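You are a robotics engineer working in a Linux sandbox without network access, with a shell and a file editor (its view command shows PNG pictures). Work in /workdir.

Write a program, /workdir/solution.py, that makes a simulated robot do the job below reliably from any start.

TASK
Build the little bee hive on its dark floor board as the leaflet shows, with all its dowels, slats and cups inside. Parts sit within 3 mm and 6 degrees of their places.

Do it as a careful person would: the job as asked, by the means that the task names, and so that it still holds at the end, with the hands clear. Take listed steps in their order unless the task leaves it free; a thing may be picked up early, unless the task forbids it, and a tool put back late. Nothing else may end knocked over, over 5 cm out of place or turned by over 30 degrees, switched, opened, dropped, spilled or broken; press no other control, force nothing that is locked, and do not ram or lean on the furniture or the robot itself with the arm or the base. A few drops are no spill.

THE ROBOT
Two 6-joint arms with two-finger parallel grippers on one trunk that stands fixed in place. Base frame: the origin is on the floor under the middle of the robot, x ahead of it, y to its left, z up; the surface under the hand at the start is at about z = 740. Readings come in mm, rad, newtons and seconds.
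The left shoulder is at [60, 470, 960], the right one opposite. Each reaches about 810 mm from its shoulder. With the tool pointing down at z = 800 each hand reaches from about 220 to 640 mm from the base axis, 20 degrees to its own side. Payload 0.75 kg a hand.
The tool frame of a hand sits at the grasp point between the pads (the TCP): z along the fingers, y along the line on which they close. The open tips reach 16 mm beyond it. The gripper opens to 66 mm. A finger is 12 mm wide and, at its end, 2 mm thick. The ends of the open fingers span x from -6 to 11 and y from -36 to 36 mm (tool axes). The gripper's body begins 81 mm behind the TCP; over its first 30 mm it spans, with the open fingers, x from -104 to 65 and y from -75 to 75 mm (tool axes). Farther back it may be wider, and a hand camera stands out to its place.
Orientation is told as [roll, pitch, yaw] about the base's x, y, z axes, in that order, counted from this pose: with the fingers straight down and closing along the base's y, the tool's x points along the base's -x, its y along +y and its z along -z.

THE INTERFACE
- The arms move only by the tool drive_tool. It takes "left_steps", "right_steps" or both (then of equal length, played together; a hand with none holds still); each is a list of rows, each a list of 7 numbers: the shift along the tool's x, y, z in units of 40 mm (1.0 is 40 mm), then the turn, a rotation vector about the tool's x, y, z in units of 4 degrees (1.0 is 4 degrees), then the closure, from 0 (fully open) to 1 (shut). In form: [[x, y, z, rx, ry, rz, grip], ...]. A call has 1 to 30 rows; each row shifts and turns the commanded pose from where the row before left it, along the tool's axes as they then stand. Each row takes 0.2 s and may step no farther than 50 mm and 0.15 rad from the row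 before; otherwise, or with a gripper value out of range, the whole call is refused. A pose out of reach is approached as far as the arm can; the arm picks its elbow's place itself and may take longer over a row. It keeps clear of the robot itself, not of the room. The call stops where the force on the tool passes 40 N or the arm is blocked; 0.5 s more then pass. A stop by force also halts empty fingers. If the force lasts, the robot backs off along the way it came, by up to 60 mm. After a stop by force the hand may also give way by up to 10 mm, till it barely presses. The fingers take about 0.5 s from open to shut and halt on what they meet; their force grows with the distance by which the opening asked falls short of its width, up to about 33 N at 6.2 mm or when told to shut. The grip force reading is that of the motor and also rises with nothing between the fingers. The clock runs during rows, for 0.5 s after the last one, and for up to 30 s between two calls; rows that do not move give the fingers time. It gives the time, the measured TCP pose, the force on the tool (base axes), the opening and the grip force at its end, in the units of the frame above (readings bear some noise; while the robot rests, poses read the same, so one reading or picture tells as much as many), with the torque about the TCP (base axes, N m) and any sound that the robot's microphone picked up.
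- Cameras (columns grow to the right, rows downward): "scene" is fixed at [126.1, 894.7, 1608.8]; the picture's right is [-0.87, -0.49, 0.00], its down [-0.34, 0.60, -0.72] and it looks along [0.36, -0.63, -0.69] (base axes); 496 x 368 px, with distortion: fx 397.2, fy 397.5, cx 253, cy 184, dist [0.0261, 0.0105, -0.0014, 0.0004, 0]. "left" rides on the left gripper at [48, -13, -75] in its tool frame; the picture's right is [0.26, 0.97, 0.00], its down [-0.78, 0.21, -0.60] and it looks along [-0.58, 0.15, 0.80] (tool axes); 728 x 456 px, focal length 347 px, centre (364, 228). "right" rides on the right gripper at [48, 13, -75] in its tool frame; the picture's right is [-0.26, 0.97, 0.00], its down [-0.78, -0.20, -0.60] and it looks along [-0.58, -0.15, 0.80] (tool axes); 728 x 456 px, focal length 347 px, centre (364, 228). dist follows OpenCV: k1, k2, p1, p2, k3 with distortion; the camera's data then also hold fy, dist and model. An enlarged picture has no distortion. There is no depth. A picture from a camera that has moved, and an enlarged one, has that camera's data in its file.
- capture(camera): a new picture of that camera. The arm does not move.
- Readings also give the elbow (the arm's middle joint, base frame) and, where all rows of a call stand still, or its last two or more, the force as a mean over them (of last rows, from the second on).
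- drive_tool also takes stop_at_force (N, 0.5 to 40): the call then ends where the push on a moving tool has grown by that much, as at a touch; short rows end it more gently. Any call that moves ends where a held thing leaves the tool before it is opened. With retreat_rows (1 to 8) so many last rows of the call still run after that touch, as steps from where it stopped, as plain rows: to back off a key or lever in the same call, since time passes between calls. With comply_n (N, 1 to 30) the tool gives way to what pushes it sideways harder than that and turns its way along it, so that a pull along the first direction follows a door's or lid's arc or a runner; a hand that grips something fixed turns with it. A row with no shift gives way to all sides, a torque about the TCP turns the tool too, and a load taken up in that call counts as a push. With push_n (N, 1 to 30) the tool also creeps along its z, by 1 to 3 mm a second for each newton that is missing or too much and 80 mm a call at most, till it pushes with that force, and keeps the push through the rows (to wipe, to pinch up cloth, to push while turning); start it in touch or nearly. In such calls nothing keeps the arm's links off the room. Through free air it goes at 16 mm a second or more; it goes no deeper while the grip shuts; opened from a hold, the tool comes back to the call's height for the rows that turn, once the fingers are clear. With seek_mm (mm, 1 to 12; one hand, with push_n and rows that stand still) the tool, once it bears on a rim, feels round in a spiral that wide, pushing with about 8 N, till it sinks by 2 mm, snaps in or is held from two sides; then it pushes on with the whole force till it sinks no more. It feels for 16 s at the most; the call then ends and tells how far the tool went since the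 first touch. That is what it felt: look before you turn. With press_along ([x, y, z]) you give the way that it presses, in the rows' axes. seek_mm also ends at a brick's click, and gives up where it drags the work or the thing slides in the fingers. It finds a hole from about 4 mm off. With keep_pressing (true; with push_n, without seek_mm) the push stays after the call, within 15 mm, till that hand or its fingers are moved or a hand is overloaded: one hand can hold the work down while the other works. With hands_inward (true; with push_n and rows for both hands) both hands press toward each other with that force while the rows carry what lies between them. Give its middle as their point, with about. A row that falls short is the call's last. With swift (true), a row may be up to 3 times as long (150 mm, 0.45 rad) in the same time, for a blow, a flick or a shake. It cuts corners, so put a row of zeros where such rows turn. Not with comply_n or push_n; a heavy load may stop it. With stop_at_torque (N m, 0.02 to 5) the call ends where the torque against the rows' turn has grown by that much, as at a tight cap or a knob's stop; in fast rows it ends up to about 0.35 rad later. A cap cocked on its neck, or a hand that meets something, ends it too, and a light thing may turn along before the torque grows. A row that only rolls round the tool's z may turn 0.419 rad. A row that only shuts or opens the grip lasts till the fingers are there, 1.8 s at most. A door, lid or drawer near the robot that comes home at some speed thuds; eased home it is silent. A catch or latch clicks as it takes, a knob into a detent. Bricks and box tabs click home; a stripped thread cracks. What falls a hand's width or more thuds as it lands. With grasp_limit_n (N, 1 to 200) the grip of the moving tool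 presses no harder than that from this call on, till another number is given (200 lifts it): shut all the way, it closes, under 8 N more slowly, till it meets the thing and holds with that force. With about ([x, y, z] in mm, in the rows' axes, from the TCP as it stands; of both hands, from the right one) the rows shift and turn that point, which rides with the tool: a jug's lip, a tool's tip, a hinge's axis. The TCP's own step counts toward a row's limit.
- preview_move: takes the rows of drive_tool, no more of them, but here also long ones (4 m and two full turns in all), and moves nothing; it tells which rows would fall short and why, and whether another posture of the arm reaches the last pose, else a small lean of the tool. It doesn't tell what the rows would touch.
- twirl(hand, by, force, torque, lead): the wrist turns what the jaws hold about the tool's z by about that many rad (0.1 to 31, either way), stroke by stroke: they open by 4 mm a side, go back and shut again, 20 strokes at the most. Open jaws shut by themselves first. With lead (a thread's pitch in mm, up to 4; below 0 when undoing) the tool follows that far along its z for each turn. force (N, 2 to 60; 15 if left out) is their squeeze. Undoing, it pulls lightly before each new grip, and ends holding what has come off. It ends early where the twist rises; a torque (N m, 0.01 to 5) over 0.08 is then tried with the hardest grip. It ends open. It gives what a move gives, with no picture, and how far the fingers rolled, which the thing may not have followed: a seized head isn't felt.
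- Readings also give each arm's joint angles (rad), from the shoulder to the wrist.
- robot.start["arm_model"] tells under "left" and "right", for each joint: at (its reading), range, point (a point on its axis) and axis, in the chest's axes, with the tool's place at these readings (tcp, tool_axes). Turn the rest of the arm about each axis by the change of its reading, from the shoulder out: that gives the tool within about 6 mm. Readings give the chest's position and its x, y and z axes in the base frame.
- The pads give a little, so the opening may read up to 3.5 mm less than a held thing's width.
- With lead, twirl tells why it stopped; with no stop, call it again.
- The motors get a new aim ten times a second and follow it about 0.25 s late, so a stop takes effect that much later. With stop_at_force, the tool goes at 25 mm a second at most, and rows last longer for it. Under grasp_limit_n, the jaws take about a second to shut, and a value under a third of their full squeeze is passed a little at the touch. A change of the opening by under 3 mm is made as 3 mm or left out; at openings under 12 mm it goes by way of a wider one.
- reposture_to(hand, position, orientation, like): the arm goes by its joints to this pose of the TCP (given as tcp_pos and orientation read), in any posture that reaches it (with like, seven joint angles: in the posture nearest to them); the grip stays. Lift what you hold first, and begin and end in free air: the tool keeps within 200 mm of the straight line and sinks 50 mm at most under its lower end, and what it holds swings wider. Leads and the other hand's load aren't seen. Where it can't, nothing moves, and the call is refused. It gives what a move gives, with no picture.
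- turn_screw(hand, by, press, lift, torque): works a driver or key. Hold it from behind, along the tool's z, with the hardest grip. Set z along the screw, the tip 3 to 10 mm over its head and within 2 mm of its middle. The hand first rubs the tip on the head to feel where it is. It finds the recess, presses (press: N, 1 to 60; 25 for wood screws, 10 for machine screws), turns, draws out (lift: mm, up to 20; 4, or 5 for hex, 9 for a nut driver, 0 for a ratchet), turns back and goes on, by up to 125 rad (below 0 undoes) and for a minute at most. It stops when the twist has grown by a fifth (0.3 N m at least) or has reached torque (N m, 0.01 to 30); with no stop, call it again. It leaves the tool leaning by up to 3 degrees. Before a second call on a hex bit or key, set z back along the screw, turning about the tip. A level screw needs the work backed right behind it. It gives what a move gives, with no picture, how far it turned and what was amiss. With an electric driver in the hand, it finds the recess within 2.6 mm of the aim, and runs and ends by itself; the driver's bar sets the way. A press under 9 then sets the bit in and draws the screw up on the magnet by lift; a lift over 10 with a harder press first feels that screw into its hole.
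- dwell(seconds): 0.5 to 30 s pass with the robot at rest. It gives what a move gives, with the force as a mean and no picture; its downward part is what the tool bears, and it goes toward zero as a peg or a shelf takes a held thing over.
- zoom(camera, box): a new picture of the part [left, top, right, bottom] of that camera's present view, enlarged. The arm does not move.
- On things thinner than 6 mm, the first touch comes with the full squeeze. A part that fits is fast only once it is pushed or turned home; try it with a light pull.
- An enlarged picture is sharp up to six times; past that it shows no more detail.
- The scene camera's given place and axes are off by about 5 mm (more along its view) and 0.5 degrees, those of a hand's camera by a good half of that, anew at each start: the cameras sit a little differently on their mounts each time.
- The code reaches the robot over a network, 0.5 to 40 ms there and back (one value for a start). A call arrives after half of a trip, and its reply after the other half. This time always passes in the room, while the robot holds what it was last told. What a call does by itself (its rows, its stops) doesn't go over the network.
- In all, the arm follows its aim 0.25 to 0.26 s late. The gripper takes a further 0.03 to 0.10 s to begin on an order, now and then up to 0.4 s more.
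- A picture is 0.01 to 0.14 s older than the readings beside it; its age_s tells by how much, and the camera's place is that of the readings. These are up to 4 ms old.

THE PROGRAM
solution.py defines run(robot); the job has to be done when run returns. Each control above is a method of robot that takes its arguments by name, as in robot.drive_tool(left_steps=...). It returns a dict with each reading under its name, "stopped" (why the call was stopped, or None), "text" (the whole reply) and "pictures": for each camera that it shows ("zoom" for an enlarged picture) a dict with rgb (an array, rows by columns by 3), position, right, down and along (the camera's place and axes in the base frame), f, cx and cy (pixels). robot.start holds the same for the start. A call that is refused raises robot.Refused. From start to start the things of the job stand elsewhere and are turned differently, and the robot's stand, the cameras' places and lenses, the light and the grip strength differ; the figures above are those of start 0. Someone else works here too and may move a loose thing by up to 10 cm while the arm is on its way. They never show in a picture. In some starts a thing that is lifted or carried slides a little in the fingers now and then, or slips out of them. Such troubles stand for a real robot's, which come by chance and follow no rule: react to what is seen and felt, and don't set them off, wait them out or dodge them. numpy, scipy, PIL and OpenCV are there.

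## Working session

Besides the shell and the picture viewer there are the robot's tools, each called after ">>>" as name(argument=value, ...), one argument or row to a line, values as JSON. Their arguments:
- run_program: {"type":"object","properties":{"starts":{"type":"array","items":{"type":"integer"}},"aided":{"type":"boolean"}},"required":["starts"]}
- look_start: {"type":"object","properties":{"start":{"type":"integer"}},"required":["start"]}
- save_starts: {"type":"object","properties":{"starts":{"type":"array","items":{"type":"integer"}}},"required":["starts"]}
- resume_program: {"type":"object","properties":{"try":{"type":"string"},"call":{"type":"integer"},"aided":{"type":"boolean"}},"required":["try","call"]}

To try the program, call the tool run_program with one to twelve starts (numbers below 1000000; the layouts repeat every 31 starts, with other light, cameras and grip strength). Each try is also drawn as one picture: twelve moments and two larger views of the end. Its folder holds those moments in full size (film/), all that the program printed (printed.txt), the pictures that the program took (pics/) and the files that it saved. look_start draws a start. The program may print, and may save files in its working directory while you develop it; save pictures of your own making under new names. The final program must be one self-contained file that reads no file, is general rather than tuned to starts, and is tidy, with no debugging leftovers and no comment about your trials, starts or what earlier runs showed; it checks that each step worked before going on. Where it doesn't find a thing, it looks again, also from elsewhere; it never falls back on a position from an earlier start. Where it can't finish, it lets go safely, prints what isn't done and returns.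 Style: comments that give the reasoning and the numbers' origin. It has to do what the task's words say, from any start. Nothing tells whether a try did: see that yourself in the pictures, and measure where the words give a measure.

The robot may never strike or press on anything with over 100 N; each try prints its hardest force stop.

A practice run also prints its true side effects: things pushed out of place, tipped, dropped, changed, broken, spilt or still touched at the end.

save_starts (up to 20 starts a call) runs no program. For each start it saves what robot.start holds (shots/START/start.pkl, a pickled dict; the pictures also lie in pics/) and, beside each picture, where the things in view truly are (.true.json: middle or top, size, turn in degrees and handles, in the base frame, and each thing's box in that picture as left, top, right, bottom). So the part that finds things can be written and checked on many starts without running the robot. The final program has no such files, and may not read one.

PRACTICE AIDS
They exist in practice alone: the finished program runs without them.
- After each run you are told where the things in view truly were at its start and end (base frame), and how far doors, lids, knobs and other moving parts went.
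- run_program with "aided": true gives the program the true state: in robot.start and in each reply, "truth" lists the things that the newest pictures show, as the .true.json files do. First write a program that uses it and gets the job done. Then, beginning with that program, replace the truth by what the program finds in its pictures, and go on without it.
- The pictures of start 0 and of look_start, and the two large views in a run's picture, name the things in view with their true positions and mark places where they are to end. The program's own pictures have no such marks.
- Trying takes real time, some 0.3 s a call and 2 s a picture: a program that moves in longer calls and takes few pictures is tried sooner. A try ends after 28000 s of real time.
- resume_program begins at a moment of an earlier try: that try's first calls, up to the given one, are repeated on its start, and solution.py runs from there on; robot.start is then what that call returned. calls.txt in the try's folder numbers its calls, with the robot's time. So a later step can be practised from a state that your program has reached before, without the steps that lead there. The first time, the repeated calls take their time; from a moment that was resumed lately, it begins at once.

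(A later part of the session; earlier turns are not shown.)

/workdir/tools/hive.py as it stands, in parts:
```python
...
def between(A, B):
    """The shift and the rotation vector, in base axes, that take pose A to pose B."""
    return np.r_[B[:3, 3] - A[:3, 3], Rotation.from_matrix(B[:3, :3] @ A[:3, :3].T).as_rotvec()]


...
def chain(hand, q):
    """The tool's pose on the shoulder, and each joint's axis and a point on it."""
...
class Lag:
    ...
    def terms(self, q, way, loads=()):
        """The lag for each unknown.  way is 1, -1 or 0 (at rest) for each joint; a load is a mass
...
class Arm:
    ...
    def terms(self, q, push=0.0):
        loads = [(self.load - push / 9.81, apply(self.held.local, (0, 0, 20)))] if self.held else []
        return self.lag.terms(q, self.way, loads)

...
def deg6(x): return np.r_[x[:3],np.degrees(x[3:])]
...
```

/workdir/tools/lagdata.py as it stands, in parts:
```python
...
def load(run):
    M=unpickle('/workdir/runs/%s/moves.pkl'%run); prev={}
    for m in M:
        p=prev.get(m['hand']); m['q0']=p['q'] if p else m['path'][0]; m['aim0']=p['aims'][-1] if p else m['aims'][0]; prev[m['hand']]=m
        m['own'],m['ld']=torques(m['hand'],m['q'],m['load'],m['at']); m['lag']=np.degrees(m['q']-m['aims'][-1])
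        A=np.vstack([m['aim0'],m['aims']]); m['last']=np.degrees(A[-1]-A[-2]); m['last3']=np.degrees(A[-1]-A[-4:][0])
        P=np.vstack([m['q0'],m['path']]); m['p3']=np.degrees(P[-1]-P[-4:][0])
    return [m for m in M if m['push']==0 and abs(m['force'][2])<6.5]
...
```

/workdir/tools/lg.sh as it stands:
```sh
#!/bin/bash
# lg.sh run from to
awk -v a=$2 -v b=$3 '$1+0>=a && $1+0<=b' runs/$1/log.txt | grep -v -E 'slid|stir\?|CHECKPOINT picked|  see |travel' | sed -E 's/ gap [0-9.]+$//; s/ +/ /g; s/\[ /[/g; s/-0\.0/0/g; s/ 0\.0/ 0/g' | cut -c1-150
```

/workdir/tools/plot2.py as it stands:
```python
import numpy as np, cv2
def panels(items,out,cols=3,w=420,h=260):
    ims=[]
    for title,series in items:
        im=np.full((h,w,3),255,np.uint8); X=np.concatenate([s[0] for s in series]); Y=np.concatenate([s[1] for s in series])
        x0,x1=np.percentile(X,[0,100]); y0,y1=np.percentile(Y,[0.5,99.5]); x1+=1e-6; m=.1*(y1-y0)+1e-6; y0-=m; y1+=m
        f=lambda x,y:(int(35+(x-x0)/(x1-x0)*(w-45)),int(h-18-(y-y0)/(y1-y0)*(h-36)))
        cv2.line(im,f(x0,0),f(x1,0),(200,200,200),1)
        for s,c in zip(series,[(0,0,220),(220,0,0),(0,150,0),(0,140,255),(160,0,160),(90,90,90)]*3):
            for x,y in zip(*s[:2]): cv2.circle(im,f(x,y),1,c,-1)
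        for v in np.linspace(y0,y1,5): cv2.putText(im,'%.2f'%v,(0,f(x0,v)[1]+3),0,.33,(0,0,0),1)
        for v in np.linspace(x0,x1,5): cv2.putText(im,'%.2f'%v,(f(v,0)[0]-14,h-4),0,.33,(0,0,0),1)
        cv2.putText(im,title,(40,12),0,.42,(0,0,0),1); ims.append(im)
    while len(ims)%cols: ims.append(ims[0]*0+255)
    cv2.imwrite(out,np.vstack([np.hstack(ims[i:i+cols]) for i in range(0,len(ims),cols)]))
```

>>> run_program(
  starts=[1,6,10,11,15,8],
  aided=true,
)

```text
start 1: the program ran to its end; ended at 1806 s after 1370 calls; force stops 0; side effects: none; picture: runs/018_start1/film.png
truly, at the start (base frame, mm): nest box middle [526.0, 340.0, 770.0], turned -5.0 degrees; brood box middle [468.0, 590.0, 765.0], turned 87.0 degrees; honey box middle [600.0, -99.0, 762.0], turned -87.0 degrees; hive lid middle [648.0, -305.0, 759.0], turned -77.0 degrees; hive dowel middle [361.0, 204.0, 755.0], turned -99.0 degrees; hive dowel middle [532.0, 473.0, 755.0], turned -110.0 degrees; hive dowel middle [294.0, 185.0, 755.0], turned -33.0 degrees; hive dowel middle [345.0, 501.0, 755.0], turned -19.0 degrees; hive dowel middle [345.0, 441.0, 755.0], turned 40.0 degrees; hive dowel middle [290.0, 97.0, 755.0], turned 30.0 degrees; entrance plate middle [281.0, 359.0, 765.0], turned 62.0 degrees; bamboo slat middle [386.0, -58.0, 756.0], turned -97.0 degrees; bamboo slat middle [381.0, -99.0, 756.0], turned -97.0 degrees; bamboo slat middle [376.0, -140.0, 756.0], turned -97.0 degrees; feeder cup middle [439.0, -286.0, 753.0], turned 139.0 degrees; feeder cup middle [272.0, -158.0, 753.0], turned -18.0 degrees
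truly, at the end (base frame, mm): nest box middle [495.0, 120.0, 800.0], turned -89.0 degrees; brood box middle [500.0, 120.0, 855.0], turned -90.0 degrees; honey box middle [499.0, 120.0, 902.0], turned -90.0 degrees; hive lid middle [281.0, 83.0, 759.0], turned -90.0 degrees; entrance plate middle [409.0, 119.0, 799.0], turned -89.0 degrees; feeder cup middle [439.0, -286.0, 753.0], turned 139.0 degrees; feeder cup middle [272.0, -158.0, 753.0], turned -18.0 degrees; vent bung middle [289.0, 416.0, 754.0], turned -46.0 degrees; slat rest middle [381.0, -99.0, 746.0], turned -97.0 degrees; hive floor middle [493.0, 120.0, 755.0], turned -90.0 degrees; dowel block middle [365.0, 325.0, 749.0], turned -90.0 degrees

start 6: the program ran to its end; ended at 2361 s after 1785 calls; force stops 1, the hardest at 46 N; side effects: none; picture: runs/018_start6/film.png
truly, at the start (base frame, mm): nest box middle [574.0, 438.0, 770.0], turned 100.0 degrees; brood box middle [566.0, 711.0, 765.0], turned -49.0 degrees; honey box middle [558.0, 7.0, 762.0], turned -95.0 degrees; hive lid middle [563.0, -224.0, 759.0], turned -59.0 degrees; hive dowel middle [438.0, 454.0, 755.0], turned -31.0 degrees; hive dowel middle [325.0, 301.0, 755.0], turned -85.0 degrees; hive dowel middle [394.0, 586.0, 755.0], turned 121.0 degrees; hive dowel middle [271.0, 384.0, 755.0], turned 116.0 degrees; hive dowel middle [353.0, 225.0, 755.0], turned -129.0 degrees; hive dowel middle [281.0, 159.0, 755.0], turned 144.0 degrees; entrance plate middle [552.0, 566.0, 765.0], turned 160.0 degrees; bamboo slat middle [365.0, 39.0, 756.0], turned -114.0 degrees; bamboo slat middle [348.0, 1.0, 756.0], turned -114.0 degrees; bamboo slat middle [331.0, -37.0, 756.0], turned -114.0 degrees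; feeder cup middle [344.0, 147.0, 753.0], turned -50.0 degrees; feeder cup middle [398.0, -243.0, 753.0], turned -93.0 degrees
truly, at the end (base frame, mm): nest box middle [496.0, 223.0, 800.0], turned -88.0 degrees; brood box middle [501.0, 225.0, 855.0], turned -87.0 degrees; honey box middle [478.0, 37.0, 762.0], turned -89.0 degrees; hive lid middle [563.0, -224.0, 759.0], turned -59.0 degrees; hive dowel middle [271.0, 384.0, 755.0], turned 116.0 degrees; hive dowel middle [459.0, 154.0, 881.0], turned -72.0 degrees; entrance plate middle [410.0, 221.0, 799.0], turned -88.0 degrees; bamboo slat middle [500.0, 259.0, 825.0], turned -88.0 degrees; bamboo slat middle [503.0, 188.0, 825.0], turned -88.0 degrees; bamboo slat middle [323.0, -41.0, 756.0], turned -106.0 degrees; feeder cup middle [344.0, 147.0, 753.0], turned -50.0 degrees; feeder cup middle [398.0, -243.0, 753.0], turned -93.0 degrees; vent bung middle [307.0, 252.0, 754.0], turned 28.0 degrees; slat rest middle [332.0, -2.0, 746.0], turned -104.0 degrees; hive floor middle [494.0, 220.0, 755.0], turned -90.0 degrees; dowel block middle [365.0, 425.0, 749.0], turned -90.0 degrees

start 10: the program ran to its end; ended at 1154 s after 731 calls; force stops 0; side effects: none; picture: runs/018_start10/film.png
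truly, at the start (base frame, mm): nest box middle [686.0, 355.0, 770.0], turned 87.0 degrees; brood box middle [603.0, 601.0, 765.0], turned -170.0 degrees; honey box middle [701.0, -116.0, 762.0], turned 3.0 degrees; hive lid middle [627.0, -368.0, 759.0], turned -124.0 degrees; hive dowel middle [393.0, 477.0, 755.0], turned 79.0 degrees; hive dowel middle [447.0, 525.0, 755.0], turned 70.0 degrees; hive dowel middle [547.0, 255.0, 755.0], turned 14.0 degrees; hive dowel middle [383.0, 391.0, 755.0], turned 72.0 degrees; hive dowel middle [556.0, 315.0, 755.0], turned 163.0 degrees; hive dowel middle [422.0, 112.0, 755.0], turned -137.0 degrees; entrance plate middle [532.0, 437.0, 765.0], turned -117.0 degrees; bamboo slat middle [504.0, -41.0, 756.0], turned -74.0 degrees; bamboo slat middle [515.0, -80.0, 756.0], turned -74.0 degrees; bamboo slat middle [527.0, -120.0, 756.0], turned -74.0 degrees; feeder cup middle [478.0, -239.0, 753.0], turned 98.0 degrees; feeder cup middle [404.0, -191.0, 753.0], turned -161.0 degrees
truly, at the end (base frame, mm): nest box middle [593.0, 121.0, 800.0], turned -90.0 degrees; brood box middle [598.0, 120.0, 855.0], turned -91.0 degrees; honey box middle [597.0, 120.0, 902.0], turned -90.0 degrees; hive lid middle [598.0, 120.0, 939.0], turned -90.0 degrees; entrance plate middle [507.0, 121.0, 799.0], turned -90.0 degrees; vent bung middle [599.0, 120.0, 941.0], turned -98.0 degrees

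start 11: the program ran to its end; ended at 873 s after 573 calls; force stops 0; side effects: none; picture: runs/018_start11/film.png
truly, at the start (base frame, mm): nest box middle [579.0, 261.0, 770.0], turned -173.0 degrees; brood box middle [555.0, 483.0, 765.0], turned 169.0 degrees; honey box middle [578.0, -190.0, 762.0], turned 99.0 degrees; hive lid middle [618.0, -478.0, 759.0], turned 124.0 degrees; hive dowel middle [396.0, 396.0, 755.0], turned -25.0 degrees; hive dowel middle [391.0, 342.0, 755.0], turned 172.0 degrees; hive dowel middle [274.0, 406.0, 755.0], turned 80.0 degrees; hive dowel middle [428.0, 372.0, 755.0], turned -14.0 degrees; hive dowel middle [437.0, 212.0, 755.0], turned -141.0 degrees; hive dowel middle [324.0, 75.0, 755.0], turned -142.0 degrees; entrance plate middle [393.0, 444.0, 765.0], turned 1.0 degrees; bamboo slat middle [367.0, -148.0, 756.0], turned -84.0 degrees; bamboo slat middle [372.0, -189.0, 756.0], turned -84.0 degrees; bamboo slat middle [376.0, -230.0, 756.0], turned -84.0 degrees; feeder cup middle [300.0, 23.0, 753.0], turned -96.0 degrees; feeder cup middle [481.0, -316.0, 753.0], turned -120.0 degrees
truly, at the end (base frame, mm): nest box middle [493.0, 16.0, 800.0], turned -91.0 degrees; brood box middle [498.0, 15.0, 855.0], turned -90.0 degrees; honey box middle [497.0, 15.0, 902.0], turned -90.0 degrees; hive lid middle [497.0, 16.0, 939.0], turned -90.0 degrees; entrance plate middle [407.0, 17.0, 799.0], turned -91.0 degrees; vent bung middle [497.0, 16.0, 941.0], turned -163.0 degrees

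start 15: the program ran to its end; ended at 2315 s after 1615 calls; force stops 0; side effects: none; picture: runs/018_start15/film.png
truly, at the start (base frame, mm): nest box middle [572.0, 182.0, 770.0], turned 8.0 degrees; brood box middle [607.0, 425.0, 765.0], turned 171.0 degrees; honey box middle [607.0, -310.0, 762.0], turned -9.0 degrees; hive lid middle [587.0, -525.0, 759.0], turned 93.0 degrees; hive dowel middle [353.0, 278.0, 755.0], turned 68.0 degrees; hive dowel middle [342.0, 161.0, 755.0], turned -24.0 degrees; hive dowel middle [325.0, 46.0, 755.0], turned -57.0 degrees; hive dowel middle [364.0, -75.0, 755.0], turned -106.0 degrees; hive dowel middle [320.0, 365.0, 755.0], turned 156.0 degrees; hive dowel middle [354.0, 367.0, 755.0], turned -145.0 degrees; entrance plate middle [383.0, 36.0, 765.0], turned 171.0 degrees; bamboo slat middle [407.0, -233.0, 756.0], turned -85.0 degrees; bamboo slat middle [411.0, -274.0, 756.0], turned -85.0 degrees; bamboo slat middle [415.0, -315.0, 756.0], turned -85.0 degrees; feeder cup middle [446.0, -463.0, 753.0], turned 53.0 degrees; feeder cup middle [378.0, -485.0, 753.0], turned -99.0 degrees
truly, at the end (base frame, mm): nest box middle [537.0, -40.0, 800.0], turned -92.0 degrees; brood box middle [541.0, -42.0, 855.0], turned -92.0 degrees; honey box middle [602.0, -317.0, 762.0], turned -11.0 degrees; hive lid middle [587.0, -525.0, 759.0], turned 93.0 degrees; hive dowel middle [499.0, 30.0, 881.0], turned 159.0 degrees; hive dowel middle [493.0, -110.0, 881.0], turned -78.0 degrees; entrance plate middle [450.0, -37.0, 799.0], turned -92.0 degrees; bamboo slat middle [542.0, -5.0, 825.0], turned -92.0 degrees; bamboo slat middle [541.0, -41.0, 825.0], turned -92.0 degrees; bamboo slat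 middle [451.0, -179.0, 744.0], turned 89.0 degrees; feeder cup middle [446.0, -463.0, 753.0], turned 53.0 degrees; feeder cup middle [378.0, -485.0, 753.0], turned -99.0 degrees; vent bung middle [349.0, 317.0, 754.0], turned 65.0 degrees; slat rest middle [411.0, -274.0, 746.0], turned -85.0 degrees; wax cake middle [890.0, -560.0, 755.0], turned -90.0 degrees; hive floor middle [535.0, -38.0, 755.0], turned -91.0 degrees

start 8: the program ran to its end; ended at 1873 s after 1322 calls; force stops 0; side effects: none; picture: runs/018_start8/film.png
truly, at the start (base frame, mm): nest box middle [570.0, 463.0, 770.0], turned 132.0 degrees; brood box middle [527.0, 742.0, 765.0], turned -100.0 degrees; honey box middle [577.0, -2.0, 762.0], turned 69.0 degrees; hive lid middle [637.0, -242.0, 759.0], turned -37.0 degrees; hive dowel middle [283.0, 613.0, 755.0], turned -109.0 degrees; hive dowel middle [619.0, 610.0, 755.0], turned 80.0 degrees; hive dowel middle [303.0, 418.0, 755.0], turned -173.0 degrees; hive dowel middle [354.0, 193.0, 755.0], turned 178.0 degrees; hive dowel middle [326.0, 311.0, 755.0], turned -166.0 degrees; hive dowel middle [302.0, 564.0, 755.0], turned 9.0 degrees; entrance plate middle [341.0, 245.0, 765.0], turned 97.0 degrees; bamboo slat middle [362.0, 42.0, 756.0], turned -87.0 degrees; bamboo slat middle [364.0, 1.0, 756.0], turned -87.0 degrees; bamboo slat middle [366.0, -41.0, 756.0], turned -87.0 degrees; feeder cup middle [287.0, -102.0, 753.0], turned -150.0 degrees; feeder cup middle [444.0, -182.0, 753.0], turned 43.0 degrees
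truly, at the end (base frame, mm): nest box middle [495.0, 220.0, 800.0], turned -91.0 degrees; brood box middle [499.0, 220.0, 855.0], turned -91.0 degrees; honey box middle [500.0, 221.0, 902.0], turned -90.0 degrees; hive lid middle [637.0, -242.0, 759.0], turned -37.0 degrees; entrance plate middle [409.0, 223.0, 799.0], turned -91.0 degrees; feeder cup middle [488.0, 247.0, 898.0], turned -11.0 degrees; feeder cup middle [473.0, -246.0, 753.0], turned 45.0 degrees; vent bung middle [357.0, 629.0, 754.0], turned 163.0 degrees; wax cake middle [840.0, -310.0, 755.0], turned -90.0 degrees; slat rest middle [364.0, 1.0, 746.0], turned -87.0 degrees; dowel block middle [365.0, 425.0, 749.0], turned -90.0 degrees
```

```bash
cd /workdir; cat > tools/sum.sh <<'E'
#!/bin/bash
# sum.sh run : steps, troubles
grep -E "TROUBLE|FOUND|CHECKPOINT (step|failed)|Error|REPLY" runs/$1/log.txt | sed -E 's/CHECKPOINT //; s/ +/ /g; s/ cpu=[0-9]+//' | cut -c1-${2:-110} | awk '{k=$0; sub(/^[0-9]+ /,"",k); if(k==p){n++}else{if(n)printf " (x%d)",n+1; printf "%s%s",(k~/^step/?" | ":"\n"),$0; n=0}; p=k} END{print ""}' | sed -E 's/ t=[0-9]+//g'
E
chmod +x tools/sum.sh; for s in 10 11 1 8 6 15; do echo "== $s"; tools/sum.sh 018_start$s | head -32; done
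```

```text
== 10
 | 93 step 0 | 118 step 1 | 166 step 2 | 192 step 3 | 250 step 4 | 310 step 5 | 361 step 6 | 388 step 7 | 418 step 8 | 448 step 9 | 473 step 10 | 497 step 11 | 551 step 12 | 601 step 13 | 651 step 14 | 705 step 15 | 730 step 16
== 11
 | 94 step 0 | 121 step 1 | 148 step 2 | 173 step 3 | 207 step 4 | 239 step 5 | 267 step 6 | 293 step 7 | 319 step 8 | 351 step 9 | 377 step 10 | 401 step 11 | 450 step 12 | 475 step 13 | 510 step 14 | 545 step 15 | 572 step 16
== 1
 | 93 step 0 | 117 step 1 | 145 step 2 | 171 step 3 | 309 step 4 | 357 step 5 | 409 step 6 | 437 step 7 | 464 step 8 | 496 step 9 | 524 step 10 | 551 step 11 | 584 step 12
603 TROUBLE the fingers don't get down round the cup (x12)
798 failed | 798 step 13
821 TROUBLE the fingers don't get down round the cup (x12)
1085 failed | 1085 step 14
1130 TROUBLE the fingers don't get down round the lid (x11)
1370 failed
== 8
 | 93 step 0 | 119 step 1 | 167 step 2 | 193 step 3 | 223 step 4 | 490 step 5 | 531 step 6 | 562 step 7 | 591 step 8 | 615 step 9 | 644 step 10 | 672 step 11 | 728 step 12 | 754 step 13
763 TROUBLE the cup isn't between the fingers
770 FOUND cup [ 28.5 -60.8 -0.0 0.0 0.0 38.5]
794 TROUBLE the fingers don't get down round the cup (x11)
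1034 failed | 1034 step 14
1058 TROUBLE the fingers don't get down round the lid (x12)
1322 failed
== 6
 | 92 step 0 | 118 step 1 | 151 step 2 | 177 step 3 | 307 step 4
651 failed | 651 step 5 | 694 step 6
711 TROUBLE the fingers don't get down round the dowel (x4) | 825 step 7 | 867 step 8 | 910 step 9
934 TROUBLE the fingers don't get down round the dowel (x4)
1106 TROUBLE the dowel doesn't go in
1137 TROUBLE the fingers don't get down round the dowel (x3) | 1226 step 10
1250 TROUBLE the fingers don't get down round the dowel (x12)
1523 failed | 1524 step 11
1549 TROUBLE the fingers don't get down round the honey (x5)
1652 TROUBLE something isn't where it was
1659 FOUND honey [-92.7 37.6 -0.3 0.2 0.1 2.3]
1661 TROUBLE something isn't where it was
1665 REPLY stopped in row 28 (left hand): the force on the tool passed its limit at 46 N (the readings are fro
1679 FOUND slat [-9.0 -3.7 0.2 -0.0 -0.0 8.8]
1701 TROUBLE the rest can't be found (x5)
1785 failed
== 15
 | 92 step 0 | 118 step 1 | 153 step 2 | 180 step 3 | 249 step 4 | 648 step 5
712 TROUBLE the slat doesn't go in (x2)
842 TROUBLE the fingers don't get down round the slat (x6)
1004 TROUBLE the slat doesn't go in (x2)
1116 TROUBLE the fingers don't get down round the slat
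1116 failed | 1117 step 6
1135 TROUBLE the fingers don't get down round the dowel | 1181 step 7 | 1209 step 8 | 1252 step 9 | 1290 step 10 | 1316 step 11
1341 TROUBLE the fingers don't get down round the honey (x12)
1615 failed
```

```bash
cd /workdir && tools/lg.sh 018_start1 584 625; tools/lg.sh 018_start15 1316 1342;  tools/lg.sh 018_start6 694 712
```

```text
584 refit honey 84/261
584 as left 0.84 [-1.1 0.2 0 0 -0.1 -0.5] F [0.0 1.1 1.4] h 0.3
584 refit honey 84/263
584 as seated 0.84 [-1.1 0.2 0 0 -0.1 -0.4] F [0.0 1.1 1.4] h 0.1
584 CHECKPOINT step 12 t=830 cpu=65
584 LEG cup left True tilt 28 [270.7 -162.9 740.0] [489.5 142.7 887.4]
591 near [0.9 -2.3 0.3 -0.3 0 -0.2]
593 down [0 -0.2 8.9 0.1 0.1 -5.8] [-0.1 1.6 1.9]
595 near [0.5 -1.5 11.6 -0.3 0.1 0]
596 down [1.0 -0.9 10.9 -0.1 0 0.1] [-0.3 -0.2 1.7]
598 near [0.9 0 7.7 0.3 0.2 0]
599 down [2.1 -0.7 10.2 -0.1 0 0.2] [0.1 0.4 0.8]
601 near [0.2 -0.2 10.5 0.2 0.1 0.2]
602 down [0.3 -0.6 10.4 -0.1 0.1 -0.1] [-0.6 0.2 1.0]
603 TROUBLE the fingers don't get down round the cup
603 LEG cup left True tilt 28 [270.6 -162.4 740.1] [489.5 142.6 887.4]
607 near [0.6 -1.3 10.3 -0.3 -0.1 0]
609 down [-0.5 1.4 4.4 1.0 0.4 0.2] [-2.2 6.0 0.7]
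611 near [1.5 -1.7 8.8 0.2 -0.1 0]
612 down [0.9 -0.3 7.9 0.4 0 0.1] [-0.5 1.1 0.6]
614 near [0.4 -0.2 9.2 -0.1 0 0.1]
615 down [-0.1 1.1 7.3 0.3 0.2 0.2] [-0.9 1.2 1.7]
617 near [1.4 -1.0 8.4 0 0.1 -0.1]
618 down [1.1 0 8.9 0 0.1 -0.1] [-0.9 -0.5 0.6]
619 TROUBLE the fingers don't get down round the cup
619 LEG cup left True tilt 28 [270.7 -162.3 740.1] [489.5 142.7 887.5]
623 near [1.9 -0.9 9.5 -0.1 0 0.2]
625 down [1.0 1.8 4.8 0.6 0 0.4] [-0.3 4.2 2.0]
1316 refit dowel 90/55
1316 as left 0.90 [0.2 0.5 0.8 3.0 0.3 0] F [1.0 -1.1 1.2] h 1.1
1316 refit dowel 76/55
1316 as seated 0.76 [0.2 0.1 0.1 -2.1 -0.3 0] F [1.0 -1.1 1.2] h 0.2
1316 CHECKPOINT step 11 t=1924 cpu=89
1316 LEG honey right True tilt -10 [603.1 -312.4 740.2] [537.6 -41.9 880.4]
1321 near [-8.3 -3.5 0 -0.1 0.4 -0.8]
1322 near [-7.1 -4.5 -2.0 0 0.3 -0.8]
1323 near [-7.1 -4.0 -0.5 0 0.3 -0.7]
1325 down [-7.1 -4.2 1.7 -0.2 0 -0.6] [1.3 -0.5 1.7]
1327 near [-7.4 -5.1 -0.6 0 0.3 -0.8]
1328 near [-7.1 -3.5 0.3 0 0.2 -0.7]
1329 near [-8.0 -3.0 -1.7 -0.1 0.3 -0.9]
1330 down [-6.6 -2.8 2.6 -0.1 0 -0.8] [-0.7 -0.8 1.1]
1332 near [-5.7 -4.1 1.7 0.1 -0.1 -0.7]
1333 near [-6.3 -2.9 0.4 0 0 -0.7]
1334 near [-7.7 -3.9 -0.8 -0.1 0.3 -0.9]
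1335 down [-6.5 -3.6 1.2 -0.2 0.1 -0.6] [-1.4 -1.0 0.9]
1337 near [-5.1 -2.8 2.8 0.1 -0.1 -0.7]
1338 near [-6.2 -3.6 -0.5 0.1 0 -0.6]
1339 near [-7.2 -2.0 -1.0 0 0.2 -0.5]
1340 down [-6.2 -1.3 2.2 -0.1 -0.2 -0.5] [0.3 0.6 2.0]
1341 TROUBLE the fingers don't get down round the honey
1342 LEG honey right True tilt -10 [603.1 -312.3 740.2] [537.6 -41.9 880.4]
694 refit slat 82/86
694 as left 0.82 [0.0 2.5 -0.9 1.4 -0.1 -0.4] F [0.6 -1.5 1.4] h -0.6
694 refit slat 75/88
694 as seated 0.75 [0 0.6 0 0 0 -0.1] F [0.6 -1.5 1.4] h 0
694 CHECKPOINT step 6 t=925 cpu=54
694 LEG dowel left True tilt 10 [406.2 575.6 739.9] [461.8 140.2 817.1]
698 near [1.5 0.1 -5.6 0.2 -0.5 0.4]
700 down [1.6 0.4 -6.4 0.4 -0.4 0] [0.4 1.1 1.6]
702 near [1.7 1.9 -5.3 0.3 -0.6 0.2]
703 near [1.1 1.1 -5.6 0.2 -0.5 0.3]
704 down [1.5 1.0 -4.3 0 -0.4 -0.1] [0.3 -0.4 1.6]
706 near [0.6 1.9 -4.3 0.1 -0.5 0.3]
707 down [1.5 1.8 -4.7 0.3 -0.6 0] [-0.2 0.2 1.5]
709 near [2.1 1.0 -3.5 0.1 -0.6 0.3]
710 down [1.5 0.1 -3.9 0.1 -0.4 0.1] [0.9 0.5 1.8]
711 TROUBLE the fingers don't get down round the dowel
711 LEG dowel left True tilt 10 [406.3 576.9 739.9] [461.8 140.1 817.1]
```

```bash
cd /workdir && cat > /tmp/h.py <<'E'
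import sys; sys.path.insert(0,'/workdir/tools')
from lagdata import *
items=[]
for run,h in (('018_start1','left'),('018_start15','right'),('018_start6','left'),('018_start11','left')):
    M=[m for m in load(run) if m['hand']==h and (m['p3']*m['way']>.5).sum()>=5]
    L=Lag(h); E=[]
    for m in M:
        pred=m['aims'][-1]+L.terms(m['q'],m['way'],[(m['load'],m['at'])] if m['load'] else [])@L.x
        E.append(deg6(between(chain(h,pred)[0],chain(h,m['q'])[0])))
    E=np.array(E); c=np.array([m['call'] for m in M])
    items+=[(run+' '+h+' xyz',[(c,E[:,k]) for k in range(3)]),(run+' rot',[(c,E[:,k]) for k in range(3,6)])]
panels(items,'/workdir/view/a.png',2,640,260)
E
python3 /tmp/h.py
```

```text
(no output)
```

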